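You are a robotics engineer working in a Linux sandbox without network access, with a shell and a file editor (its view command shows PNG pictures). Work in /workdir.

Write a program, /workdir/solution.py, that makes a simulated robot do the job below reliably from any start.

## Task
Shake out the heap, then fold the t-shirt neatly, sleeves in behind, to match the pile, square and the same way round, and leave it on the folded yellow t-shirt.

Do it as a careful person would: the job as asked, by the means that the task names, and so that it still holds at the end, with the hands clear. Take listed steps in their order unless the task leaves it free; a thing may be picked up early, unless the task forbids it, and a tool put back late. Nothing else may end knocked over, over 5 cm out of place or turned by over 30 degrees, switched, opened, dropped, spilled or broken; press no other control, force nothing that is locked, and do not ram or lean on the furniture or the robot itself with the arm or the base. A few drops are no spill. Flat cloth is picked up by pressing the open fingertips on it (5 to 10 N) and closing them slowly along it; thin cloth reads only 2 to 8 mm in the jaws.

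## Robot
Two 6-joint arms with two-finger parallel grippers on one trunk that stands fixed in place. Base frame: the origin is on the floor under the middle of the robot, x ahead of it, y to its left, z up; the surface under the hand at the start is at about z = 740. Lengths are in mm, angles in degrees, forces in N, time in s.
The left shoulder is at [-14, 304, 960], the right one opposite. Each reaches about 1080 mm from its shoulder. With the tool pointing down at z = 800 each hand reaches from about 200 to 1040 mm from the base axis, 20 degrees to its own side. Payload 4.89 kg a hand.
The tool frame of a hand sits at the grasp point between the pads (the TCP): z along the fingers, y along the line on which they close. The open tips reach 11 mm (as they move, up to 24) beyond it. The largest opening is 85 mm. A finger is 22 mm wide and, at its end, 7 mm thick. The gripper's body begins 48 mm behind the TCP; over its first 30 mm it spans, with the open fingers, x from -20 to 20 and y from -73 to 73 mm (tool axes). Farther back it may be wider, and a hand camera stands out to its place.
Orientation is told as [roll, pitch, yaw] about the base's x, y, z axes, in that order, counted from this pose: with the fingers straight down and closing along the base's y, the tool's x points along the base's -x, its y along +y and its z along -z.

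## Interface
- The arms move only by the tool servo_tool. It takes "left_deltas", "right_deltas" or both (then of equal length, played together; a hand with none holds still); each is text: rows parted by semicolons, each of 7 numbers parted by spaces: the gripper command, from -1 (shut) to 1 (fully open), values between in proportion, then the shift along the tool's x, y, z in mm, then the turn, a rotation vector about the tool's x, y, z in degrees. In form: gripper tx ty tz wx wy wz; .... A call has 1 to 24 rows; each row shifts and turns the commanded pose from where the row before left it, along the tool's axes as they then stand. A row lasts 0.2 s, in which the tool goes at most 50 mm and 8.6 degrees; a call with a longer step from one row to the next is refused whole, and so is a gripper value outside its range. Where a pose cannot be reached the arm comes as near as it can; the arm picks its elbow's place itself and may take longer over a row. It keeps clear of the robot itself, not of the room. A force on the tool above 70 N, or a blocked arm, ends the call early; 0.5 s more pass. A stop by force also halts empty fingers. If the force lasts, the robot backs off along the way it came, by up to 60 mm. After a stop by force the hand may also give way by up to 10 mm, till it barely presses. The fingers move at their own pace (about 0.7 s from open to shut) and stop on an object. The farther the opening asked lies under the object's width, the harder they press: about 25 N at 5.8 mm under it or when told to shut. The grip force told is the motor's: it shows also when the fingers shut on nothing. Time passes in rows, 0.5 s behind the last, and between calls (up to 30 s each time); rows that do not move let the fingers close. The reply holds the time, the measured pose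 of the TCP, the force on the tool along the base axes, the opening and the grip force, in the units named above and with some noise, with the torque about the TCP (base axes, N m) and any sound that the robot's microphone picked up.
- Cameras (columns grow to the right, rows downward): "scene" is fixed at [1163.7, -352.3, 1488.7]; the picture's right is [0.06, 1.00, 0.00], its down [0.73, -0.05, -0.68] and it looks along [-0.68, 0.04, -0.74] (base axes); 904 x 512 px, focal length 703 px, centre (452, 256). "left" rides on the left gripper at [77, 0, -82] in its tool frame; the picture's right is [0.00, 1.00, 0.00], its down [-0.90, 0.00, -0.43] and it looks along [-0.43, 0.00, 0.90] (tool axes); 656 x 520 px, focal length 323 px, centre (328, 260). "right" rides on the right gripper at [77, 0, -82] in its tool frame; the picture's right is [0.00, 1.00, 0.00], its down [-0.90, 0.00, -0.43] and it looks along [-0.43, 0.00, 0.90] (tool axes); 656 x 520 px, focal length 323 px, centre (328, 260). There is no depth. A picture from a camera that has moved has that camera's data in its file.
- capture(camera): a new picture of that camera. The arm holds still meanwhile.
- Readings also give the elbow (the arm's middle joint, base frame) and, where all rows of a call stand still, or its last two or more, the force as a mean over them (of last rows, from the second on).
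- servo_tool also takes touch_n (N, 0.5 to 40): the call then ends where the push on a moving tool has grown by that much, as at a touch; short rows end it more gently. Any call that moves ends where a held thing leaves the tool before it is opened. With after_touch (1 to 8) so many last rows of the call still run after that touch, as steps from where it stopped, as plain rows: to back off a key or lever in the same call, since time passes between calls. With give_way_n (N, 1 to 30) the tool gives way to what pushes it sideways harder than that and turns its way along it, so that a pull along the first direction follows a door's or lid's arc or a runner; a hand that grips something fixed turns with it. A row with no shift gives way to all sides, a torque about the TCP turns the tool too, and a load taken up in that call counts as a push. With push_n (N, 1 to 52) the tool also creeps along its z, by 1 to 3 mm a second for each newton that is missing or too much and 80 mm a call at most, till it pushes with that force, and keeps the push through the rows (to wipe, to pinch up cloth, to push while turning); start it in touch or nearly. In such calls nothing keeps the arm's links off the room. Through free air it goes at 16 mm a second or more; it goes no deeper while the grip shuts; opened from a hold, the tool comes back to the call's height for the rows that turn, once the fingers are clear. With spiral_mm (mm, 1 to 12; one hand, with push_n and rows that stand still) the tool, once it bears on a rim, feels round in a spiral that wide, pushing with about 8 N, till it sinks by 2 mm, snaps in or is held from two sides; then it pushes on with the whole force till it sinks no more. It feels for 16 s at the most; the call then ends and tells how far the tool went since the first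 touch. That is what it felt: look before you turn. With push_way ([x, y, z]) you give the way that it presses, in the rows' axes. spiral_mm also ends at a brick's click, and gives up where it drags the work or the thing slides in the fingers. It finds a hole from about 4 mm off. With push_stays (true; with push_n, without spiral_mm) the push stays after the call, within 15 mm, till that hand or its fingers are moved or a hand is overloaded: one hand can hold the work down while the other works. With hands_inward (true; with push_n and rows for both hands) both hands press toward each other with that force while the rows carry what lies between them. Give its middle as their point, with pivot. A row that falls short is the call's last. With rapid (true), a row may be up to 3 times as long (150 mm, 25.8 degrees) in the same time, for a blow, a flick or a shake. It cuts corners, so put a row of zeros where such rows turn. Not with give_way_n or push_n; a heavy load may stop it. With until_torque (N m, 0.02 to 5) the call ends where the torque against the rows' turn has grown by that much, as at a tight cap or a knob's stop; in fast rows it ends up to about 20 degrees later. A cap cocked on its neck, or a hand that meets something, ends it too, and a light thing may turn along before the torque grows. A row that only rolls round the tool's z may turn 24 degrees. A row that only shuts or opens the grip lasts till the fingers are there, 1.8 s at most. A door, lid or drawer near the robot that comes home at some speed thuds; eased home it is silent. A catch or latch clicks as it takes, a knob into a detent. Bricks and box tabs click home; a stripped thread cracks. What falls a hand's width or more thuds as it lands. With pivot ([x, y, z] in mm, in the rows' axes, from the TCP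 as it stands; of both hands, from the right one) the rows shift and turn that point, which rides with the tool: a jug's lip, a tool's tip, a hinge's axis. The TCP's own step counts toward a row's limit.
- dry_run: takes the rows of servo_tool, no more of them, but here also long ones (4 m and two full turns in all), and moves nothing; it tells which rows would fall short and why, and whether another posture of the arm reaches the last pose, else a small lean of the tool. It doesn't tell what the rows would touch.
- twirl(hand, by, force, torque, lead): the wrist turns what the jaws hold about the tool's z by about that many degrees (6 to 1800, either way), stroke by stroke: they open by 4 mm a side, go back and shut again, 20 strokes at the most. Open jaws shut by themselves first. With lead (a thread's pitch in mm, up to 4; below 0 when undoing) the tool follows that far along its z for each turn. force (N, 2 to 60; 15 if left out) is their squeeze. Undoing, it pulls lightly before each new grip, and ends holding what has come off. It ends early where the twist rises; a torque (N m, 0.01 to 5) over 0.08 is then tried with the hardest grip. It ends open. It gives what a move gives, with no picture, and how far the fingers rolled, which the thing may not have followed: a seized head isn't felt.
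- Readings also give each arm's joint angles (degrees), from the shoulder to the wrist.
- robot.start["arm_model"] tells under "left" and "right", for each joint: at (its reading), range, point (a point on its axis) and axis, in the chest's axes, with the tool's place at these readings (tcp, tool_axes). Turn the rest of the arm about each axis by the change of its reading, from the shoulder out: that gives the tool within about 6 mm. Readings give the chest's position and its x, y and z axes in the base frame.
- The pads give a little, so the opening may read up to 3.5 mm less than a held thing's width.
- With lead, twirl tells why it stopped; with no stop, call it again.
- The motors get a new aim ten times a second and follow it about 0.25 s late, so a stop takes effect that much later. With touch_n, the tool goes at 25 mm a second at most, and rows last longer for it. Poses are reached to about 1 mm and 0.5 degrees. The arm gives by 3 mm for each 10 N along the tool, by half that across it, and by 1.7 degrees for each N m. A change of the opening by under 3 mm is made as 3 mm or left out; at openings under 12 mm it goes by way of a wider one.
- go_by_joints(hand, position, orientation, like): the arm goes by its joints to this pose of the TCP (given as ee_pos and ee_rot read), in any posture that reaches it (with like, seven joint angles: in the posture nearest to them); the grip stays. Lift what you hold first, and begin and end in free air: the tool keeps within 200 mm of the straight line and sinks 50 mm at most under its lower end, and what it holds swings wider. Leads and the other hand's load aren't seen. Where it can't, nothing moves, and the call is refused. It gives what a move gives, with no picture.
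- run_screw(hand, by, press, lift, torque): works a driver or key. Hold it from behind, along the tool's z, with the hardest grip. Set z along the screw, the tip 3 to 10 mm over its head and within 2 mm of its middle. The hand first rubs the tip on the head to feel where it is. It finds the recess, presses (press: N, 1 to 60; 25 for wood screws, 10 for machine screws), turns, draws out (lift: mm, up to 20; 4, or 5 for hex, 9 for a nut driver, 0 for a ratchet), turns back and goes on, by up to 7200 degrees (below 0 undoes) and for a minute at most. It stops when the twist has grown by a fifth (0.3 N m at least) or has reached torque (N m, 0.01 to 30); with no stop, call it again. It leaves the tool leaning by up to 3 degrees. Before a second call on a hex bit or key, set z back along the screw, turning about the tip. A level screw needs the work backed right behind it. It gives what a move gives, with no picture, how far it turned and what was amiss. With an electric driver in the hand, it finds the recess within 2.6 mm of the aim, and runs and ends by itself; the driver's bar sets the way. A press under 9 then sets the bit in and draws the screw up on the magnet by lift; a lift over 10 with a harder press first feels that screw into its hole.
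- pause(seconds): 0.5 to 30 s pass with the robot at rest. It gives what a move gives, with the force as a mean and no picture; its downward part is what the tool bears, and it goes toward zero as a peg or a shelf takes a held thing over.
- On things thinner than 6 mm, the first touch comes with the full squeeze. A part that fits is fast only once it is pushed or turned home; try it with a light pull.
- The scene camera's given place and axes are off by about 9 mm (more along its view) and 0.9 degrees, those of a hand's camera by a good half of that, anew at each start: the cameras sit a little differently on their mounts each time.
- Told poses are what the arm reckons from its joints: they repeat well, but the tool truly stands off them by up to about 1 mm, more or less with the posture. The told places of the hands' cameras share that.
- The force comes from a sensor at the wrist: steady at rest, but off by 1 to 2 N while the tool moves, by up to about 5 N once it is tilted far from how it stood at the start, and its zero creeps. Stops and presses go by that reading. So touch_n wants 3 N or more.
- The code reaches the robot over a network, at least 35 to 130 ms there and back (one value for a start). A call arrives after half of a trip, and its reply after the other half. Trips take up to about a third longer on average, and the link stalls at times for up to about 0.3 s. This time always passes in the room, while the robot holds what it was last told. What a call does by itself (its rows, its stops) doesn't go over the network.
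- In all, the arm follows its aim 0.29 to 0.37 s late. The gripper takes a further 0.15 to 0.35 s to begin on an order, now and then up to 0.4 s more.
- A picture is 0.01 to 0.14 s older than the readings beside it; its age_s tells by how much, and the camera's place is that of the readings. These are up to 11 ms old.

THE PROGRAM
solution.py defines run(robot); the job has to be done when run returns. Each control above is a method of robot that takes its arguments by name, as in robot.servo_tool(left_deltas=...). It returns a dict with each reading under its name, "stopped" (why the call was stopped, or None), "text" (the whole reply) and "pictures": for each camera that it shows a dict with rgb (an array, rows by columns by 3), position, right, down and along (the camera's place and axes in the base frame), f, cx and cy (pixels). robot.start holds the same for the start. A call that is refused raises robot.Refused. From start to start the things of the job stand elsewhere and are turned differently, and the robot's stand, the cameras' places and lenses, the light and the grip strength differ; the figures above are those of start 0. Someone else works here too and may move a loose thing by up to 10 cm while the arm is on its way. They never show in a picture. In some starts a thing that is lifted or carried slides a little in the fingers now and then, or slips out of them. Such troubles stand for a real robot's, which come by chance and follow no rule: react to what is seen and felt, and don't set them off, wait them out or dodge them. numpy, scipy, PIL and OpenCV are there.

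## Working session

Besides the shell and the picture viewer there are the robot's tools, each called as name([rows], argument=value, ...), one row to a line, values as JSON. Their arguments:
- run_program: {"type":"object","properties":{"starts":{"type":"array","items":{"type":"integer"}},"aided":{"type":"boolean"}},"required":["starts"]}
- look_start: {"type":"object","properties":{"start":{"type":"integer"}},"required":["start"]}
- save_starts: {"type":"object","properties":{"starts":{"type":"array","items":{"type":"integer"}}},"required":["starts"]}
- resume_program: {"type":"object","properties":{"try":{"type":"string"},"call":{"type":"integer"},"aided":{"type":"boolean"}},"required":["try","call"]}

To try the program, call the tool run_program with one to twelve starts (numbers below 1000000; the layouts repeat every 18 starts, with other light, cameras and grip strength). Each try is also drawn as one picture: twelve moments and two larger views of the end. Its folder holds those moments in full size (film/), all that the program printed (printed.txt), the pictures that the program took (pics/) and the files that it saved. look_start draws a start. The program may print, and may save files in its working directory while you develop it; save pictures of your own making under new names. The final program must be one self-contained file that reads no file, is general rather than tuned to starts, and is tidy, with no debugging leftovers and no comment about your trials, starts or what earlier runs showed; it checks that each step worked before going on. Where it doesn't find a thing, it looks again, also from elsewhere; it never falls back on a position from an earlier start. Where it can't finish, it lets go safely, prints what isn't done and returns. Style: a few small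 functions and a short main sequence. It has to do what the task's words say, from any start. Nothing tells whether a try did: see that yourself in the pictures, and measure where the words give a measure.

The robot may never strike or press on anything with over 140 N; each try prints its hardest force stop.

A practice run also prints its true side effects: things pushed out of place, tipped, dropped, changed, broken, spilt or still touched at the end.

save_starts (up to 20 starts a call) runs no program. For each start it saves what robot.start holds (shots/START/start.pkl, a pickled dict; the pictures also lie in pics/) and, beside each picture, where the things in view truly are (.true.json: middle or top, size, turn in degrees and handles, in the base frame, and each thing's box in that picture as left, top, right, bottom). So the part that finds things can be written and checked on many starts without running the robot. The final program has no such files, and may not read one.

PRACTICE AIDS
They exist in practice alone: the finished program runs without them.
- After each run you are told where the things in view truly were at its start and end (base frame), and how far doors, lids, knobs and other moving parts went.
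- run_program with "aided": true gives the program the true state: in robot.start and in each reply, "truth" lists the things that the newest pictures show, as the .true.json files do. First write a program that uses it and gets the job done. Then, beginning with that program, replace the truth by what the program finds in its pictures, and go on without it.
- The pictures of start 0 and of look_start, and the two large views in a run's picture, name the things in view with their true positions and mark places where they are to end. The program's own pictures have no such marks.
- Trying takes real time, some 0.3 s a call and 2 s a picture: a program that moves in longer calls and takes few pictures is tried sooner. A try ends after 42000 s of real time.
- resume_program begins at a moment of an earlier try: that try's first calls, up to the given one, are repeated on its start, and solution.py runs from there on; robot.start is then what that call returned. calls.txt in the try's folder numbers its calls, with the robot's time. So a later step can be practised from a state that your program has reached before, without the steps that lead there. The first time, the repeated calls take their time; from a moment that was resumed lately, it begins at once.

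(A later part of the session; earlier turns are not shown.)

View /workdir/dev/v.png

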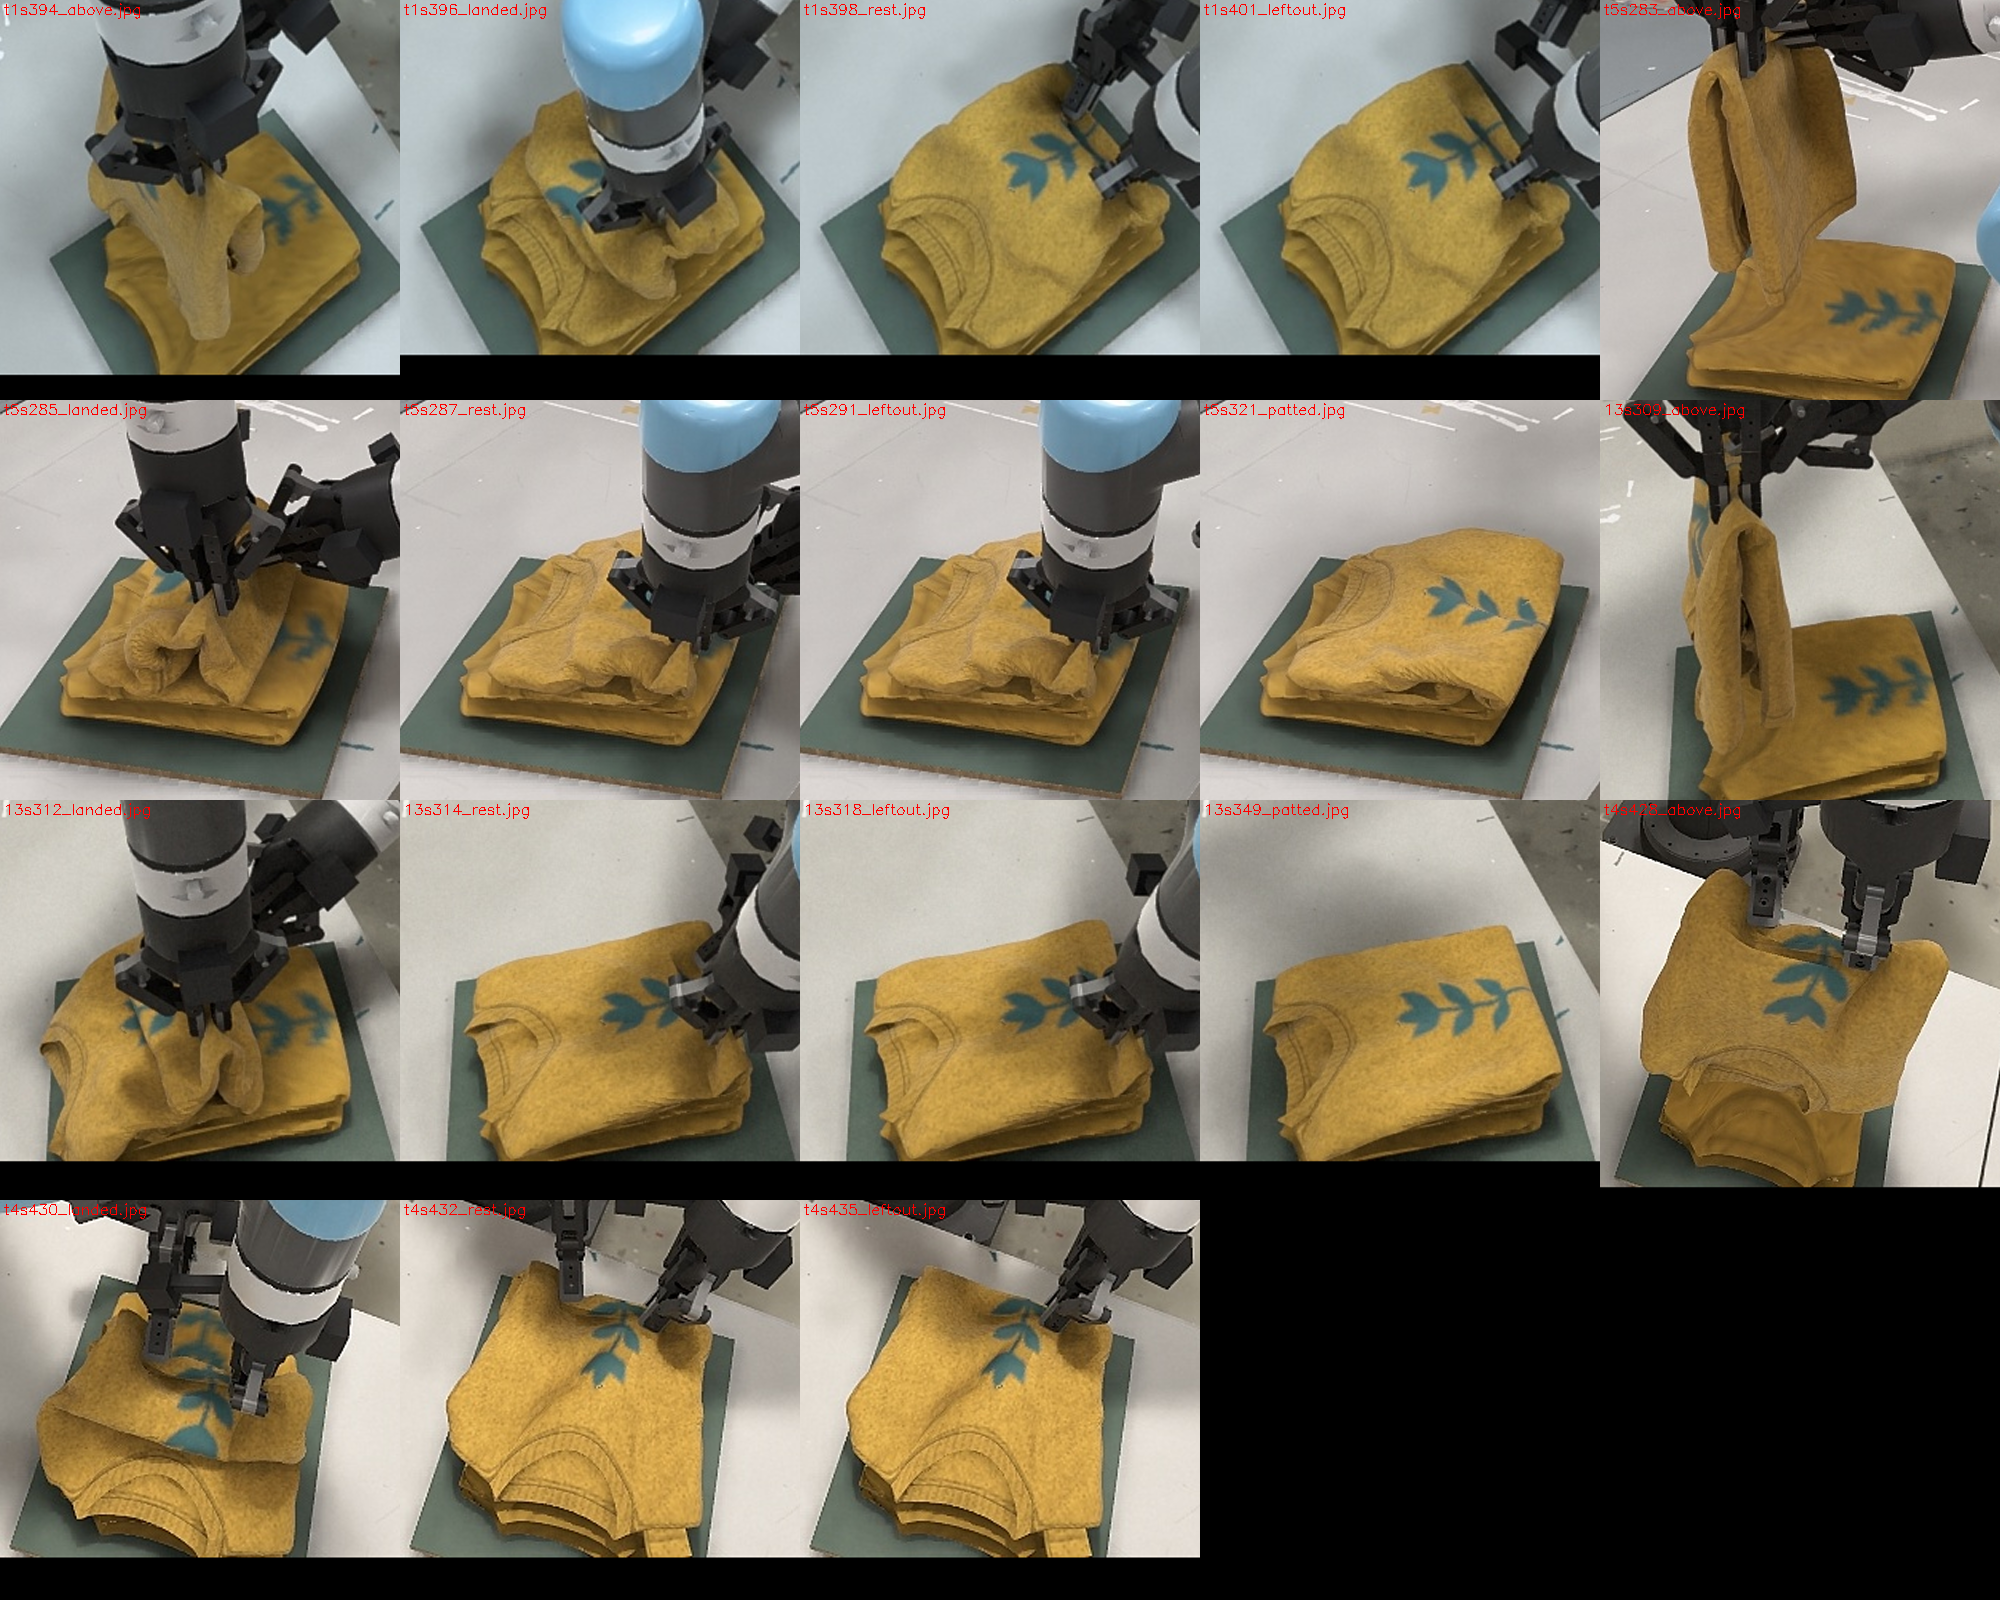

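```bash
cd /workdir; for d in $(ls -dv runs/02[34]_start*); do if grep -q "^above" $d/log.txt; then echo "== $d"; grep "STACK.*see_pile.*attempt\|STACK.*see_pile.*run" $d/log.txt | tail -1 | cut -c1-110; grep -A2 "^above\|^landed\|^rest" $d/log.txt | grep -v "TRUE\|^--" | sed 's/F\[[^]]*\]//g' | cut -c1-200; fi; done
```

```text
== runs/023_start6
STACK ['see_pile', 'attempt', 'keep_trying'] [236.7 397. ] -23.2 [179.8 220.6] out 2 print 1024.0 [ -0.4 -48.8
above          #151 t=278.8 wall=2738 | l [215. 360. 321.]  w6.0 | r [265. 420. 335.]  w6.5
landed         #153 t=282.0 wall=2790 | l [182. 376. 120.]  w6.0 | r [230. 442. 128.]  w6.5
put            #155 t=283.9 wall=2826 | l [124. 405.  86.]  w6.0 | r [167. 470.  96.]  w6.5
== runs/023_start8
STACK ['see_pile', 'attempt', 'keep_trying'] [181.5 390.1] -6.0 [179.5 220.7] out 3 print 1004.0 [ -0.3 -46.9]
above          #227 t=442.5 wall=3594 | l [-130.  200.  260.]  w85.1 | r [326. 372. 322.]  w4.4
      ONPILE hem [[147, 3, 76], [168, -15, 76]] slv [[135, -28, 201], [158, 6, 127]] neck [189, 24, 57] corners [[110, -67, 228], [201, -65, 83], [197, 88, 73], [98, 58, 252]] thick 271.0
landed         #229 t=445.5 wall=3621 | l [-130.  200.  260.]  w85.1 | r [ 98. 400.  94.]  w4.4
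      ONPILE hem [[60, -5, 10], [50, -39, 34]] slv [[-46, -36, 8], [43, -5, 20]] neck [99, 0, 4] corners [[-100, -74, 26], [78, -93, 22], [103, 72, 17], [-106, 69, 3]] thick 45.0
== runs/023_start10
STACK ['see_pile', 'attempt', 'keep_trying'] [200.5 391.4] 14.2 [185.7 226.6] out 2 print 992.0 [ -0.4 -47.9] 
above          #227 t=436.0 wall=3432 | l [208. 345. 316.]  w5.1 | r [203. 445. 333.]  w6.4
landed         #229 t=438.3 wall=3459 | l [172. 337. 114.]  w5.1 | r [169. 439. 127.]  w6.4
put            #231 t=440.5 wall=3485 | l [108. 313.  87.]  w5.1 | r [ 94. 420.  95.]  w6.4
== runs/023_start12
STACK ['see_pile', 'attempt', 'keep_trying'] [236.3 416.5] -12.0 [182.7 223.5] out 2 print 1032.0 [ -0.3 -48.6
above          #191 t=363.3 wall=3141 | l [211. 380. 318.]  w4.7 | r [245. 448. 330.]  w6.2
landed         #193 t=365.7 wall=3173 | l [174. 388. 115.]  w4.7 | r [209. 462. 126.]  w6.2
put            #195 t=367.6 wall=3202 | l [123. 401.  83.]  w4.7 | r [152. 474.  93.]  w6.2
== runs/023_start13
STACK ['see_pile', 'attempt', 'keep_trying'] [181.7 395.7] -8.9 [177.9 217.1] out 2 print 940.0 [ -0.6 -46.9] 
above          #151 t=300.2 wall=2898 | l [191. 335. 319.]  w5.6 | r [226. 441. 335.]  w6.8
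      ONPILE hem [[46, 57, 10], [83, -57, 71]] slv [[39, 10, 172], [40, 49, 203]] neck [81, -6, 120] corners [[27, 86, 216], [23, -94, 257], [127, -88, 130], [40, 92, 187]] thick 280.0
landed         #153 t=302.8 wall=2940 | l [153. 343. 118.]  w5.6 | r [190. 453. 128.]  w6.8
put            #155 t=305.2 wall=2976 | l [ 71. 356.  87.]  w5.2 | r [100. 467.  95.]  w6.8
== runs/023_start14
STACK ['see_pile', 'attempt', 'keep_trying'] [214.  408.7] -16.4 [187.7 229.3] out 2 print 1176.0 [ -0.8 -50.7
above          #151 t=281.2 wall=2576 | l [220. 365. 317.]  w4.5 | r [260. 429. 333.]  w3.8
landed         #153 t=283.6 wall=2619 | l [184. 376. 115.]  w4.5 | r [224. 447. 125.]  w3.8
put            #155 t=285.9 wall=2670 | l [ 98. 403.  82.]  w4.5 | r [132. 473.  92.]  w3.5
== runs/023_start15
STACK ['see_pile', 'attempt', 'keep_trying'] [222.5 392.6] 21.0 [185.1 226. ] out 2 print 872.0 [ -0.6 -45.8] 
above          #185 t=361.2 wall=3015 | l [-130.  200.  260.]  w85.2 | r [355. 437. 321.]  w3.6
      ONPILE hem [[181, 16, 62], [170, -21, 67]] slv [[187, 49, 140], [96, 57, 24]] neck [199, 18, 66] corners [[86, 49, 33], [112, -78, 220], [226, -38, 70], [252, 49, 85]] thick 264.0
landed         #187 t=364.7 wall=3050 | l [-130.  200.  260.]  w85.2 | r [139. 363.  97.]  w3.6
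      ONPILE hem [[81, -3, 16], [56, -47, 14]] slv [[31, 36, 36], [62, 51, 0]] neck [90, -15, 11] corners [[-69, 65, 14], [-89, -86, 14], [79, -97, 11], [89, 105, 0]] thick 48.0
== runs/023_start16
STACK ['see_pile', 'attempt', 'keep_trying'] [175.1 359. ] -12.9 [181.5 221.5] out 2 print 868.0 [ -0.6 -45.9]
above          #159 t=291.6 wall=2602 | l [180. 303. 320.]  w6.7 | r [226. 401. 333.]  w6.7
landed         #161 t=294.6 wall=2654 | l [143. 310. 119.]  w6.7 | r [188. 411. 126.]  w6.7
      ONPILE hem [[137, 7, -14], [125, -50, -3]] slv [[20, -101, 20], [90, 17, 10]] neck [137, -1, -20] corners [[-24, -88, 54], [135, -99, -3], [124, 88, -25], [-19, 89, 61]] thick 75.0
== runs/023_start17
STACK ['see_pile', 'attempt', 'keep_trying'] [242.  395.6] -10.4 [181.9 222.6] out 2 print 972.0 [ -0.5 -47.1]
above          #239 t=469.2 wall=3724 | l [-129.  200.  260.]  w85.1 | r [383. 363. 322.]  w3.2
      ONPILE hem [[87, -12, 52], [123, -11, 26]] slv [[136, 0, 79], [101, 94, 36]] neck [166, 29, 38] corners [[125, -76, 185], [218, -48, 57], [194, 56, 64], [77, 89, 126]] thick 268.0
landed         #241 t=472.4 wall=3755 | l [-129.  200.  260.]  w85.1 | r [158. 413.  96.]  w3.2
look lies_neatly #245 t=478.8 wall=3784 | l [-130.  200.  260.]  w85.1 | r [243. 335. 401.]  w85.1
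== runs/024_start0
STACK ['see_pile', 'attempt', 'keep_trying'] [180.4 369.8] 7.9 [183.5 223.9] out 2 print 1076.0 [ -0.7 -48.8] 
above          #223 t=420.3 wall=4147 | l [201. 334. 317.]  w4.8 | r [213. 406. 335.]  w5.8
landed         #225 t=422.7 wall=4189 | l [165. 329. 116.]  w4.5 | r [175. 405. 128.]  w5.8
rest           #228 t=424.7 wall=4229 | l [ 80. 314.  85.]  w4.5 | r [ 83. 399.  97.]  w5.1
      ONPILE hem [[61, 73, 7], [75, -20, 16]] slv [[41, 26, 9], [-4, 54, 14]] neck [86, 7, 5] corners [[-116, 68, 30], [-111, -84, 26], [82, -89, 22], [76, 89, 26]] thick 45.0
== runs/024_start1
STACK ['see_pile', 'attempt', 'keep_trying'] [212.8 368.4] 10.0 [185.1 227.4] out 2 print 996.0 [ -0.6 -47.6] 
above          #209 t=394.2 wall=4025 | l [209. 329. 317.]  w5.7 | r [217. 403. 333.]  w6.1
landed         #211 t=396.6 wall=4066 | l [170. 323. 117.]  w5.7 | r [179. 399. 129.]  w6.1
rest           #214 t=398.4 wall=4107 | l [112. 309.  87.]  w5.7 | r [113. 393.  99.]  w6.1
      ONPILE hem [[-12, -17, 14], [-16, -66, 25]] slv [[16, 18, 2], [-39, 45, 12]] neck [74, -13, 1] corners [[-108, 80, 28], [-115, -88, 27], [66, -99, -1], [68, 78, 11]] thick 55.0
== runs/024_start3
STACK ['see_pile', 'attempt', 'keep_trying'] [202.6 383.5] -11.0 [185.8 227.5] out 2 print 1156.0 [ -0.3 -50.6
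above          #246 t=449.9 wall=4399 | l [207. 338. 320.]  w5.9 | r [243. 407. 334.]  w6.2
landed         #248 t=452.2 wall=4430 | l [171. 344. 119.]  w5.9 | r [206. 419. 129.]  w6.2
rest           #251 t=454.4 wall=4466 | l [ 88. 363.  87.]  w5.9 | r [118. 442.  98.]  w6.2
      ONPILE hem [[35, 11, 9], [72, -3, 8]] slv [[19, 45, 24], [3, 42, 8]] neck [84, -12, 2] corners [[-114, -85, 24], [92, -88, 7], [73, 91, 8], [-108, 81, 26]] thick 49.0
== runs/024_start4
STACK ['see_pile', 'attempt', 'keep_trying'] [192.8 360.5] 7.7 [183.5 226. ] out 3 print 1024.0 [ -0.  -47.1] 
above          #223 t=428.2 wall=4135 | l [207. 324. 319.]  w4.0 | r [219. 395. 335.]  w5.5
      ONPILE hem [[39, 44, 56], [46, -81, 112]] slv [[29, -75, 215], [47, -16, 149]] neck [68, -22, 92] corners [[0, 79, 220], [6, -100, 218], [91, -107, 118], [53, 92, 99]] thick 284.0
landed         #225 t=430.6 wall=4170 | l [167. 319. 116.]  w4.0 | r [179. 396. 128.]  w5.2
      ONPILE hem [[114, 64, -3], [45, -77, 6]] slv [[9, -73, 30], [27, -14, 11]] neck [98, -16, 1] corners [[-33, 85, 58], [-38, -93, 50], [92, -100, -2], [98, 93, -2]] thick 86.0
rest           #228 t=432.6 wall=4208 | l [ 91. 304.  87.]  w4.0 | r [ 96. 390.  99.]  w5.2
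      ONPILE hem [[104, 68, 8], [40, -74, 15]] slv [[-18, -73, 30], [17, -12, 12]] neck [83, -11, 1] corners [[-102, 85, 13], [-119, -87, 30], [69, -106, 19], [92, 98, 13]] thick 51.0
== runs/024_start5
STACK ['see_pile', 'attempt', 'keep_trying'] [212.8 373.8] 20.9 [184.6 225.7] out 2 print 1080.0 [ -0.7 -49.2]
above          #155 t=283.2 wall=2984 | l [210. 338. 318.]  w4.3 | r [207. 405. 334.]  w6.4
      ONPILE hem [[13, 13, 79], [25, -29, 75]] slv [[-17, -83, 167], [2, 15, 208]] neck [30, -16, 93] corners [[-17, 80, 78], [-12, -96, 178], [30, -119, 108], [39, 75, 110]] thick 289.0
landed         #157 t=285.7 wall=3040 | l [174. 323. 117.]  w4.3 | r [171. 395. 128.]  w6.4
rest           #160 t=287.8 wall=3096 | l [127. 296.  87.]  w4.3 | r [111. 380.  98.]  w6.4
leftout        #163 t=291.3 wall=3177 | l [ 47. 265. 125.]  w38.3 | r [111. 381.  99.]  w6.4
== runs/024_start12
STACK ['see_pile', 'attempt', 'keep_trying'] [236.4 416.3] -11.9 [184.1 226.5] out 2 print 1068.0 [ -0.3 -49. 
above          #163 t=300.5 wall=3154 | l [210. 378. 320.]  w6.2 | r [243. 444. 335.]  w5.9
      ONPILE hem [[16, 31, 114], [14, -22, 116]] slv [[15, -32, 149], [33, -16, 143]] neck [42, 5, 84] corners [[-30, -79, 243], [64, -90, 85], [31, 109, 110], [-23, 79, 168]] thick 298.0
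landed         #165 t=303.1 wall=3219 | l [173. 384. 119.]  w6.2 | r [209. 459. 128.]  w5.5
rest           #168 t=305.0 wall=3268 | l [122. 398.  87.]  w6.2 | r [152. 473.  98.]  w5.5
      ONPILE hem [[7, 31, 3], [5, -30, 7]] slv [[-8, -43, 20], [12, -13, 11]] neck [70, 1, 5] corners [[-118, -91, 21], [74, -106, 5], [45, 92, -6], [-113, 74, 34]] thick 56.0
== runs/024_start13
STACK ['see_pile', 'attempt', 'keep_trying'] [182.  395.2] -8.9 [184.9 226.9] out 2 print 1024.0 [ -0.1 -48.1]
above          #163 t=309.6 wall=3116 | l [193. 349. 319.]  w4.8 | r [223. 419. 333.]  w6.8
      ONPILE hem [[49, 34, 92], [48, -12, 101]] slv [[43, -53, 160], [37, 63, 188]] neck [78, 10, 76] corners [[16, -81, 257], [104, -70, 75], [68, 106, 97], [17, 82, 107]] thick 289.0
landed         #165 t=312.1 wall=3170 | l [156. 356. 117.]  w4.8 | r [187. 429. 126.]  w6.8
rest           #168 t=314.3 wall=3228 | l [ 68. 371.  84.]  w4.8 | r [ 97. 451.  96.]  w6.8
      ONPILE hem [[62, 31, 16], [59, -20, 9]] slv [[11, -47, 8], [-18, 39, 9]] neck [102, 14, 1] corners [[-107, -85, 30], [109, -76, 10], [81, 101, 8], [-108, 74, 35]] thick 48.0
== runs/024_start14
STACK ['see_pile', 'attempt', 'keep_trying'] [214.  408.2] -16.3 [184.2 225.3] out 2 print 1096.0 [ -0.3 -49.3
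above          #209 t=386.9 wall=3997 | l [219. 361. 317.]  w4.9 | r [261. 425. 333.]  w4.9
landed         #211 t=389.2 wall=4041 | l [183. 371. 116.]  w4.5 | r [223. 444. 126.]  w4.9
rest           #214 t=391.2 wall=4084 | l [ 98. 399.  85.]  w4.5 | r [135. 470.  95.]  w4.9
      ONPILE hem [[24, 32, 15], [31, -39, 18]] slv [[19, -26, 19], [0, 72, 14]] neck [85, -19, 1] corners [[-114, -87, 27], [93, -74, 7], [89, 69, 21], [-118, 82, 16]] thick 49.0
```

```bash
cd /workdir; ls -lt dev | head -50; grep -il "chain\|pendul\|swing" dev/*.py /tmp/*.py
```

```text
total 18392
-rw-r--r-- 1 agent agent 3667300 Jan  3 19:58 v.png
-rw-r--r-- 1 agent agent 3767638 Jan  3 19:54 v2.png
-rw-r--r-- 1 agent agent    7410 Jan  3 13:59 hook.py
-rw-r--r-- 1 agent agent    6179 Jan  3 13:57 fake.py
-rw-r--r-- 1 agent agent     809 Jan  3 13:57 v1.py
-rwxr-xr-x 1 agent agent     396 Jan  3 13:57 sum.sh
-rwxr-xr-x 1 agent agent     314 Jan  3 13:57 b.sh
-rw-r--r-- 1 agent agent    1424 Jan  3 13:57 hm.py
-rw-r--r-- 1 agent agent    1166 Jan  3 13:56 t11.py
-rw-r--r-- 1 agent agent    1758 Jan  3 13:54 t10.py
-rw-r--r-- 1 agent agent     630 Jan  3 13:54 t9.py
-rw-r--r-- 1 agent agent    1383 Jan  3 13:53 t8.py
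-rw-r--r-- 1 agent agent     302 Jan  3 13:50 tr.py
-rw-r--r-- 1 agent agent 3164822 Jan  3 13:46 v3.png
-rwxr-xr-x 1 agent agent     202 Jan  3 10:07 wid.sh
-rw-r--r-- 1 agent agent    2377 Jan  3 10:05 x3.py
-rw-r--r-- 1 agent agent     672 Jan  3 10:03 env.py
-rw-r--r-- 1 agent agent    1011 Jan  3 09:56 sc2.py
-rw-r--r-- 1 agent agent     962 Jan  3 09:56 folds.py
-rw-r--r-- 1 agent agent     153 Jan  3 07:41 v0.py
-rw-r--r-- 1 agent agent     151 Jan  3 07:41 sub.py
-rw-r--r-- 1 agent agent   10923 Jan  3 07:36 core_old.py
-rw-r--r-- 1 agent agent    2655 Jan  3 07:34 chain.py
-rw-r--r-- 1 agent agent    1064 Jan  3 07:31 rows.py
-rw-r--r-- 1 agent agent    4258 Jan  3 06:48 x2.py
-rw-r--r-- 1 agent agent     760 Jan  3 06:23 done.py
-rw-r--r-- 1 agent agent     628 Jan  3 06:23 sc.py
-rw-r--r-- 1 agent agent    1162 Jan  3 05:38 fk2.py
-rw-r--r-- 1 agent agent   21227 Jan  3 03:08 p3.py
-rw-r--r-- 1 agent agent    7839 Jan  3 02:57 shirt.py
-rw-r--r-- 1 agent agent   10923 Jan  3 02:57 core.py
-rw-r--r-- 1 agent agent 2040228 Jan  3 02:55 m0.png
-rw-r--r-- 1 agent agent    1060 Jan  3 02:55 fit.py
-rw-r--r-- 1 agent agent 1670191 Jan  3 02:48 m1.png
-rw-r--r-- 1 agent agent    3217 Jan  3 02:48 dbg.py
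-rw-r--r-- 1 agent agent    1098 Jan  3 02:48 seq.py
-rw-r--r-- 1 agent agent     689 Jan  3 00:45 t7.py
-rw-r--r-- 1 agent agent    1537 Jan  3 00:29 t6.py
-rw-r--r-- 1 agent agent    1448 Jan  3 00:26 coll.py
-rw-r--r-- 1 agent agent     312 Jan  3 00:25 coll.npy
-rw-r--r-- 1 agent agent    1224 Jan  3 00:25 t5.py
-rw-r--r-- 1 agent agent    1320 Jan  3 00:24 t4.py
-rw-r--r-- 1 agent agent    1513 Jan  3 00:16 x1.py
-rw-r--r-- 1 agent agent    1569 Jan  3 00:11 big.py
-rw-r--r-- 1 agent agent     171 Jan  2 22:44 guard.py
-rw-r--r-- 1 agent agent    9165 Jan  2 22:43 p2.py
-rwxr-xr-x 1 agent agent     710 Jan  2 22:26 mk.py
-rw-r--r-- 1 agent agent    5850 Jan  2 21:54 p1.py
-rw-r--r-- 1 agent agent     678 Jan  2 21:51 t3.py
dev/chain.py
dev/core.py
dev/core_old.py
dev/p2.py
dev/x2.py
dev/x3.py
/tmp/c1.py
/tmp/c2.py
/tmp/c5.py
/tmp/o2.py
/tmp/opt.py
```

```bash
cd /workdir; cat dev/chain.py; echo ------; cat /tmp/opt.py; echo ------; cat /tmp/o2.py; echo -----; cat dev/env.py; cat dev/x3.py; which gcc g++ cc; python3 -c "import numba" ; python3 -c "import mujoco"; nproc
```

```text
import numpy as np, itertools
def sim(paths,L=205,tau=(.1,.1),drag=1.,N=12,Lb=25,dt=.001,T=None,mu=.6):
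    """paths: (B,rows+1,2) of s,z; returns final chains"""
    B,R,_=paths.shape; l=L/N; h=paths[:,0].copy(); h1=h.copy()
    x=h[:,None]+np.c_[np.zeros(N+1),-l*np.arange(N+1)]; v=np.zeros_like(x); kb=9810*Lb**3/l**4; first=np.full(B,np.nan)
    for i in range(int(((R-1)*.2+.8)/dt)):
        t=min(i*dt/.2,R-1-1e-6); k=int(t); aim=paths[:,k]+(paths[:,k+1]-paths[:,k])*(t-k)
        h1+=(aim-h1)*dt/tau[0]; h+=(h1-h)*dt/tau[1]
        c=x[:,:-2]-2*x[:,1:-1]+x[:,2:]; acc=np.zeros_like(x); acc[:,:-2]-=kb*c; acc[:,1:-1]+=2*kb*c; acc[:,2:]-=kb*c
        acc[...,1]-=9810; v+=(acc-drag*v)*dt; p=x+v*dt; p[:,0]=h
        for _ in range(6):
            for o in (0,1):
                a,b=p[:,o:-1:2],p[:,o+1::2]; d=b-a; n=np.linalg.norm(d,axis=-1,keepdims=True); e=d*(1-l/n)/2; a+=e; b-=e; p[:,0]=h
        pen=np.maximum(3-p[...,1],0); p[...,1]+=pen; dx=p[...,0]-x[...,0]; p[...,0]-=np.clip(dx,-mu*pen,mu*pen)
        first=np.where(np.isnan(first)&(pen[:,-1]>0),p[:,-1,0],first)
        v=(p-x)/dt; x=p
    return x,first
def path(stops,n=12):
    out=[np.array(stops[0][:2],float)]
    for s,z,r in stops[1:]:
        a=out[-1]; out+=[a+(np.array([s,z])-a)*(k+1)/r for k in range(r)]
    return np.array(out+[out[-1]]*(n+1-len(out)))
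if __name__=='__main__':
  np.set_printoptions(linewidth=200,suppress=True); H=235; fin=-91
  D={
  'now':lambda f,e:[(f,H,0),(f-150,H,2),(f,H,2),((f+e)/2,H-110,1),(e,40,1)],
  'down':lambda f,e:[(f,H,0),(f-150,H,2),(f,H,2),(f,H-110,1),(e,40,1)],
  'fast':lambda f,e:[(f,H,0),(f-150,H,2),(f,H,2),((f+e)/2,H-140,1),(e,30,1)],
  'slow':lambda f,e:[(f,H,0),(f-150,H,2),(f,H,2),((f+e)/2,H-60,1),(e,40,1)],
  'D200':lambda f,e:[(f,H,0),(f-200,H,2),(f,H,2),((f+e)/2,H-110,1),(e,40,1)],
  'D200s':lambda f,e:[(f,H,0),(f-200,H,2),(f,H,2),((f+e)/2,H-60,1),(e,40,1)],
  'D100':lambda f,e:[(f,H,0),(f-100,H,2),(f,H,2),((f+e)/2,H-110,1),(e,40,1)],
  'wait':lambda f,e:[(f,H,0),(f-150,H,2),(f,H,2),(f,H,1),((f+e)/2,H-130,1),(e,30,1)],
  'three':lambda f,e:[(f-150,H,0),(f,H,2),(f-150,H,2),(f,H,2),((f+e)/2,H-110,1),(e,40,1)],
  'sharp':lambda f,e:[(f,H,0),(f-145,H,1),(f-145,H,1),(f,H,1),(f,H-20,1),((f+e)/2,H-150,1),(e,30,1)],
  }
  for f in (60,-10):
    e=max(f-90,fin+15); P=np.array([path(d(f,e)+[(fin,20,3)]) for d in D.values()]); res=[]
    for tau,drag in itertools.product(((.1,.1),(.2,.02),(.06,.06)),(.5,3)):
        x,first=sim(P,tau=tau,drag=drag); res.append((x[:,-1,0],first))
    res=np.array(res); print('far',f)
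    for k,n in enumerate(D): print('%6s'%n,'tip',np.round(res[:,0,k]),'first',np.round(res[:,1,k]))
------
import sys; sys.path.insert(0,'/workdir/dev'); from chain import *
np.set_printoptions(linewidth=200,suppress=True); H=235; fin=-91; f=float(sys.argv[1]); rng=np.random.default_rng(0)
MODELS=[(205,(.1,.1),.3),(205,(.1,.1),1.5),(205,(.06,.06),.3),(205,(.16,.04),.8),(160,(.1,.1),.5),(160,(.06,.06),1.)]
mean=np.array([(-75,H),(-150,H),(-75,H),(0,H),(0,H-30),(-40,120),(-65,40)],float)+(f,0); sd=np.full(mean.shape,30.)
def build(X):
    X=X.copy(); X[...,0]=np.clip(X[...,0],f-190,f); X[...,1]=np.clip(X[...,1],35,330); X[:,:3,1]=np.maximum(X[:,:3,1],H-10); X[:,-1,1]=np.minimum(X[:,-1,1],60); X[:,-2:,0]=np.maximum(X[:,-2:,0],fin+8); B=len(X)
    return X,np.concatenate([np.tile([f,H],(B,1,1)),X,(X[:,-1:]+(fin,20))/2,np.tile([fin,20.],(B,1,1))],1)
for it in range(9):
    X,P=build(np.r_[mean[None],mean+sd*rng.normal(size=(160,*mean.shape))]); V=np.diff(P,axis=1)
    cost=.04*np.abs(np.diff(V,axis=1)).sum((1,2))+np.maximum(np.linalg.norm(V,axis=-1)-135,0).sum(1)+np.maximum(abs(V[...,0])-85,0).sum(1); out=[]
    for L,tau,drag in MODELS:
        x,first=sim(P,L,tau,drag,dt=.002); first=np.nan_to_num(first,nan=-100); full=fin+L
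        cost+=(full-x[:,-1,0])*.5+.15*np.maximum(full+15-first,0); out.append((round(x[0,-1,0]-full),round(first[0]-full)))
    e=np.argsort(cost)[:16]
    if it in(0,8): print(f,it,round(cost[0]),out,np.round(X[0]-(f,0)).tolist())
    mean=X[e].mean(0); sd=.5*sd+.5*X[e].std(0)+1
------
import sys; sys.path.insert(0,'/workdir/dev'); from chain import *
np.set_printoptions(linewidth=200,suppress=True); H=235; fin=-91
D={'now':[(-75,235),(-150,235),(-75,235),(0,235),(-40,125),(-70,40),(-70,40)],
'opt':[(-75,245),(-150,250),(-78,285),(0,238),(0,185),(-3,60),(-35,43)],
'flat':[(-75,245),(-150,255),(-75,255),(0,245),(0,190),(-3,65),(-35,43)],
'late':[(-75,245),(-150,250),(-78,275),(0,245),(0,205),(-3,80),(-35,43)],
'early':[(-75,245),(-150,250),(-78,275),(0,240),(0,160),(-3,50),(-35,43)],
'small':[(-55,245),(-110,250),(-55,265),(0,240),(0,185),(-3,65),(-35,43)]}
for f in (-20,30):
    P=np.array([[(f,H),*(np.array(d)+(f,0)),((f-35+fin)/2,30),(fin,20)] for d in D.values()],float); res=[]
    for L,tau,drag in [(205,(.1,.1),.3),(205,(.1,.1),1.5),(205,(.1,.1),3),(205,(.06,.06),.3),(205,(.03,.03),.5),(205,(.2,.03),.8),(160,(.1,.1),.5),(160,(.06,.06),1.)]:
        x,first=sim(P,L,tau,drag); res.append((x[:,-1,0]-fin-L,first-fin-L))
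    res=np.array(res); print(f)
    for k,n in enumerate(D): print('%6s'%n,'tip',np.round(res[:,0,k]),'first',np.round(res[:,1,k]))
-----
exec(open('/workdir/dev/fake.py').read().split("if __name__")[0])
import glob
g={}; exec(''.join(open(f).read() for f in sorted(glob.glob('/workdir/src/*.py'))),g); globals().update({k:v for k,v in g.items() if k not in('K','DOWN')})
f=Fake(0); a=Arms(f); a.axes=turn_z(-45.); a.origin=a.axes@np.array([582.,0,740]); a.wide=False
def Q(h,p,R):
    return K[h].ik(a.origin+a.axes@p,a.axes@R,np.array({'left':[-30,60,60,150,90,0],'right':[-20,20,90,160,90,0]}[h],float),300)
def cl(L,R):
    (ql,el),(qr,er)=Q('left',*L[:2]),Q('right',*R[:2]); return '%4.0f%s'%(clearance(ql,qr),'!' if max(el,er)>1 or not a.reaches('left',*L[:2]) or not a.reaches('right',*R[:2]) else ' ')
import re
def short(a, stops):
    rows = a.rows([dict(s, step=9999) for s in stops], 9999)
    t = a.robot.r.dry_run(**{h + "_deltas": as_text(r) for h, r in rows.items()})["text"]
    m = [(int(x), w) for x, w in re.findall(r'\(row (\d+): ([^;]*)', t)]
    if not m: return len(stops), ''
    k, w = min(m); return k - 1, 'A' if 'other arm' in w else 'R' if 'reach' in w else '<' + w + '>'
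SPANS = list(range(170, 50, -10))
def least(a, f):
    k, w = short(a, [f(230)] + [f(s) for s in SPANS]); return '%4s' % (('%d' % SPANS[k - 2] if k >= 2 else 'no') + w)
def keep_trying(a, pile):
    a.wide = False
    for yaw, z in ((-90, 70), (-90, 150), (0, 70), (-120, 70), (-90, 300), (-90, 450)):
        for y in (-200, -120):
            xs = list(range(150, -20, -10)); k, w = short(a, [{'right': tips_at((x, y), z, tool(yaw))} for x in xs]); log('vertical', yaw, z, y, xs[k - 1], w)
    a.must({'left': a.pose('left', at((60, 160), 200)), 'right': (at((300, 160), 200), tool(0))}); a.go({h: (None, None, 45.0) for h in HANDS})
    for x, y in ((70, 90), (70, 140), (100, 140)):
        for rl in (0, -15):
            log('pick', x, y, 'right', rl, *[least(a, lambda s: {'left': tips_at((x, y), 5, tool(0, l)), 'right': tips_at((x + s, y), 5, tool(0, rl))}) for l in (10, 15, 20, 25, 35)])
    a.must({'left': (at((60, 200), 200), tool(0, 70))}, {'left': (at((150, 280), 270), tool(90, 72, 0)), 'right': a.pose('right', at((200, 480), 300), 90)}); a.go({h: (None, None, 8.0) for h in HANDS})
    for c, th in (((200, 390), 14), ((240, 400), -24), ((200, 370), 0), ((250, 410), 20), ((180, 365), 20), ((180, 365), -15)):
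        log('PILE', c, th)
        for along, z, lean, rl in ((0, 300, 76, 0), (-150, 310, 70, 0), (0, 116, 64, 0), (-35, 93, 56, 0), (-35, 93, 64, 0), (-88, 70, 38, 0), (-88, 70, 50, 0), (-88, 70, 62, 0), (-88, 70, 50, 20), (-88, 70, 62, 20), (-88, 70, 62, 38)):
            m = np.array(c) + along * way(th)
            def f(s, t, turn):
                l, r = m - s / 2 * way(th + 90), m + s / 2 * way(th + 90)
                return {'left': tips_at(l, z, tool(th + 90, max(lean, a.lean('left', at(l, z + 10), th + 90)), a.toward('left', l) + turn)), 'right': tips_at(r, z, swing(rl, th) @ tool(th + 90, t))}
            log('  ', along, z, lean, rl, *['|' + ' '.join(least(a, lambda s: f(s, t, turn)) for t in (20, 10, 0, -10)) for turn in (0, 20)])
2which: no gcc in (/usr/local/sbin:/usr/local/bin:/usr/sbin:/usr/bin:/sbin:/bin)
which: no g++ in (/usr/local/sbin:/usr/local/bin:/usr/sbin:/usr/bin:/sbin:/bin)
which: no cc in (/usr/local/sbin:/usr/local/bin:/usr/sbin:/usr/bin:/sbin:/bin)
Traceback (most recent call last):
  File "<string>", line 1, in <module>
    import numba
ModuleNotFoundError: No module named 'numba'
```

```bash
cd /workdir; for d in $(ls -dv runs/02[34]_start*); do if grep -q "^above" $d/log.txt; then n=$(grep "^above" $d/log.txt | head -1 | sed 's/.*#\([0-9]*\).*/\1/'); echo "== $d $n"; awk -v n=$n 'NR>=n-1 && NR<=n+3' $d/calls.txt | cut -c1-60; fi; done; sed -n 224p runs/024_start4/calls.txt; sed -n 1,60p dev/fake.py
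```

```text
== runs/023_start6 151
150 278.8 s servo_tool
151 278.9 s capture
152 282.0 s servo_tool
153 282.1 s capture
154 282.2 s dry_run
== runs/023_start8 227
226 442.5 s servo_tool
227 442.5 s capture
228 445.5 s servo_tool
229 445.6 s capture
230 447.1 s servo_tool
== runs/023_start10 227
226 436.0 s servo_tool
227 436.1 s capture
228 438.3 s servo_tool
229 438.4 s capture
230 438.5 s dry_run
== runs/023_start12 191
190 363.3 s servo_tool
191 363.4 s capture
192 365.7 s servo_tool
193 365.8 s capture
194 365.9 s dry_run
== runs/023_start13 151
150 300.2 s servo_tool
151 300.4 s capture
152 302.8 s servo_tool
153 303.0 s capture
154 303.1 s dry_run
== runs/023_start14 151
150 281.2 s servo_tool
151 281.3 s capture
152 283.6 s servo_tool
153 283.7 s capture
154 283.8 s dry_run
== runs/023_start15 185
184 361.2 s servo_tool
185 361.3 s capture
186 364.7 s servo_tool
187 364.8 s capture
188 366.2 s servo_tool
== runs/023_start16 159
158 291.6 s servo_tool
159 291.6 s capture
160 294.6 s servo_tool
161 294.7 s capture
162 294.8 s dry_run
== runs/023_start17 239
238 469.2 s servo_tool
239 469.2 s capture
240 472.4 s servo_tool
241 472.4 s capture
242 474.0 s servo_tool
== runs/024_start0 223
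222 420.3 s servo_tool
223 420.4 s capture
224 422.7 s servo_tool
225 422.8 s capture
226 422.8 s dry_run
== runs/024_start1 209
208 394.2 s servo_tool
209 394.3 s capture
210 396.6 s servo_tool
211 396.6 s capture
212 396.7 s dry_run
== runs/024_start3 246
245 449.9 s servo_tool
246 449.9 s capture
247 452.2 s servo_tool
248 452.3 s capture
249 452.4 s dry_run
== runs/024_start4 223
222 428.2 s servo_tool
223 428.3 s capture
224 430.6 s servo_tool
225 430.6 s capture
226 430.7 s dry_run
== runs/024_start5 155
154 283.2 s servo_tool
155 283.4 s capture
156 285.7 s servo_tool
157 285.8 s capture
158 286.0 s dry_run
== runs/024_start12 163
162 300.5 s servo_tool
163 300.6 s capture
164 303.1 s servo_tool
165 303.2 s capture
166 303.3 s dry_run
== runs/024_start13 163
162 309.6 s servo_tool
163 309.8 s capture
164 312.1 s servo_tool
165 312.2 s capture
166 312.3 s dry_run
== runs/024_start14 209
208 386.9 s servo_tool
209 387.0 s capture
210 389.2 s servo_tool
211 389.3 s capture
212 389.3 s dry_run
224 430.6 s servo_tool
"""Kinematic stand-in for the robot: checks rows and reach, replays a fixed picture."""
import sys; exec(open('/workdir/dev/coll.py').read())
HALF=[(0,0),(155,0),(159,256),(195,245),(205,340),(132,386),(52,425),(30,415),(0,411)]; POLY=np.array(HALF+[(-u,v) for u,v in HALF[-2:0:-1]],float)
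def put(P,c,ang,up=False):
    R=Rot.from_euler('z',ang-90,degrees=True).as_matrix()[:2,:2]; return (np.array(P)-(0,0))@R.T+c,((np.mean(P,0)@R.T+c) if up else None)
HEAP=([(110,-50),(290,-60),(300,110),(200,130),(100,100)],None); KITE=([(115,180),(160,0),(390,-235),(330,0)],None); TRI=[(155,0),(159,256),(195,245),(243,325),(132,386),(52,425),(0,411),(-52,425),(-132,386),(-243,325),(-195,245),(-159,256)]
DIAG=([(100,200),(200,-140),(300,-150),(560,-50)],None); TEE=[(155,0),(159,256),(240,300),(-240,300),(-159,256),(-155,0)]
STRIP=[(-72,0),(72,0),(86,200),(92,404),(52,425),(0,411),(-52,425),(-92,404),(-86,200)]; PACK=[(-86,190),(86,190),(92,404),(52,425),(0,411),(-52,425),(-92,404)]
def picture(s):
    import inspect; names=[f.function for f in inspect.stack()]; Q=0; end=-1 if Q else 1
    c,ang=((250+30*(s.n//2%2),175),-98) if Q else ((190+30*(s.n//2%2),-225),82)
    if 'see_packet' in names: return put(PACK,(160,85+203),-90,not Q)
    if 'slide_nearer' in names: return put(STRIP,c,ang)
    if 'slide_nearer' in names or 'fold_in_half' in names: return put(STRIP,(160,c[1]),-90 if Q else 90)
    if 'fold_flap' in names: s.f=getattr(s,'f',0)+1; return put(POLY,c,ang)
    if 'spread' not in names: return put(POLY,c,ang) if 'fold' in names else HEAP
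    s.k+=1; return ([HEAP,KITE,put(TRI,(500,-160+290),200-0) and put(np.array(TRI)*(-1,1),(490,90),200) and (lambda P:(np.array(P[0])+(95,200)-P[0][9],None))(put(TRI,(0,0),200)),put(TEE,(200,-165),60,bool(Q))]+[put(POLY,c,ang)]*9)[s.k-1]
PILES=[(220,390,8),(250,410,-24),(170,365,20),(250,400,20)]
class Fake:
    class Refused(Exception): pass
    def __init__(s, start=0):
        s.start=pickle.load(open(f'/workdir/shots/{start}/start.pkl','rb')); s.st=dict(s.start)
        s.q={h:np.array(s.start[h+'_joint angles'])[J] for h in K}; s.k=0; s.n=start
    def pose(s,h): return np.array(s.st[h+'_ee_pos']),rpy(s.st[h+'_ee_rot'])
    def play(s,kw,loud):
        rows={h:[np.array(r.split(),float) for r in kw[h+'_deltas'].split(';')] for h in K if h+'_deltas' in kw}
        P={h:s.pose(h) for h in K}; q=dict(s.q); n=len(next(iter(rows.values()))); assert n<=24 and all(len(r)==n for r in rows.values()); m=3 if kw.get('rapid') else 1; bad=None
        T=lambda p:np.round((p-OR)@AX)
        for i in range(n):
            for h in rows:
                r=rows[h][i]; p,R=P[h]
                if loud: assert np.linalg.norm(r[1:4])<=50*m and np.linalg.norm(r[4:])<=8.6*m and abs(r[0])<=1,r
                p=p+R@r[1:4]; R=R@Rot.from_rotvec(r[4:],degrees=True).as_matrix(); P[h]=p,R; q[h],e=K[h].ik(p,R,q[h])
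                if e>3 or q[h][2]<8 or q[h][2]>160: bad=bad or 'REACH %s %s %s err %.0f'%(h,T(p),np.round(q[h]),e)
            c=clearance(q['left'],q['right'])
            if c<(-10 if loud else -15): bad=bad or 'CLEAR %.0f L%s R%s'%(c,T(P['left'][0]),T(P['right'][0]))
        if bad and loud: print('  !!',bad)
        return rows,P,q,n,bad
    def servo_tool(s,**kw):
        if kw.get('touch_n')==3.5:
            rr=kw['right_deltas'].split(';'); d=np.linalg.norm(s.pose('left')[0]-s.pose('right')[0]); most=d+sum(np.linalg.norm(np.array(r.split(),float)[1:4]) for r in rr); k=max(1,len(rr)-6)
            for h in K: kw[h+'_deltas']=';'.join(kw[h+'_deltas'].split(';')[:k])
        stop=None
        if kw.get('touch_n',0)>3:
            h=[k for k in kw if k.endswith('deltas')][0]; p,R=s.pose(h[:-7]); t=(p+23*R[:,2]-OR)@AX; lev=51 if t[1]>290 else 0; kw[h]=';'.join(kw[h].split(';')[:max(1,int(round((t[2]-lev)/5)))]); stop='changed by as much'
        rows,P,s.q,n,bad=s.play(kw,True)
        for h in rows:
            p,R=P[h]; s.st[h+'_ee_pos']=list(p); s.st[h+'_ee_rot']=list(to_rpy(R)); s.st[h+'_grip_width']=max(3,(rows[h][-1][0]+1)*42.5); s.st[h+'_joint angles']=list(np.insert(s.q[h],2,0))
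        s.st['clock']+=n*.2+.6
        return dict(s.st,stopped=stop,pictures={},text='')
    def dry_run(s,**kw):
        bad=s.play(kw,False)[-1]; return dict(text='rows fall short: '+bad if bad else 'every row is in reach',stopped=None)
    def pause(s,seconds): return dict(s.st,stopped=None,pictures={})
    def capture(s,camera):
        pic=dict(s.start['pictures'][camera])
        if camera!='scene':
            p,R=s.pose(camera); pic.update(position=p+R@[77,0,-82],right=R@[0,1,0],down=R@[-.903,0,-.43],along=R@[-.43,0,.903])
            c,r=np.meshgrid(np.arange(656.),np.arange(520.)); d=pic['along']+(c[...,None]-328)/323*pic['right']+(r[...,None]-260)/323*pic['down']
            P=to_uv(pic['position']+d*((745-pic['position'][2])/np.minimum(d[...,2:],-1e-3))); x,y=P[...,1]-587,P[...,0]
            im=np.full((520,656,3),200,np.uint8); im[x<-4]=110; px,py,th=PILES[s.n//4]; P2=to_uv(pic['position']+d*((782-pic['position'][2])/np.minimum(d[...,2:],-1e-3))); z=((P2[...,1]-587-px)+1j*(P2[...,0]-py))*np.exp(-1j*np.radians(th))
```

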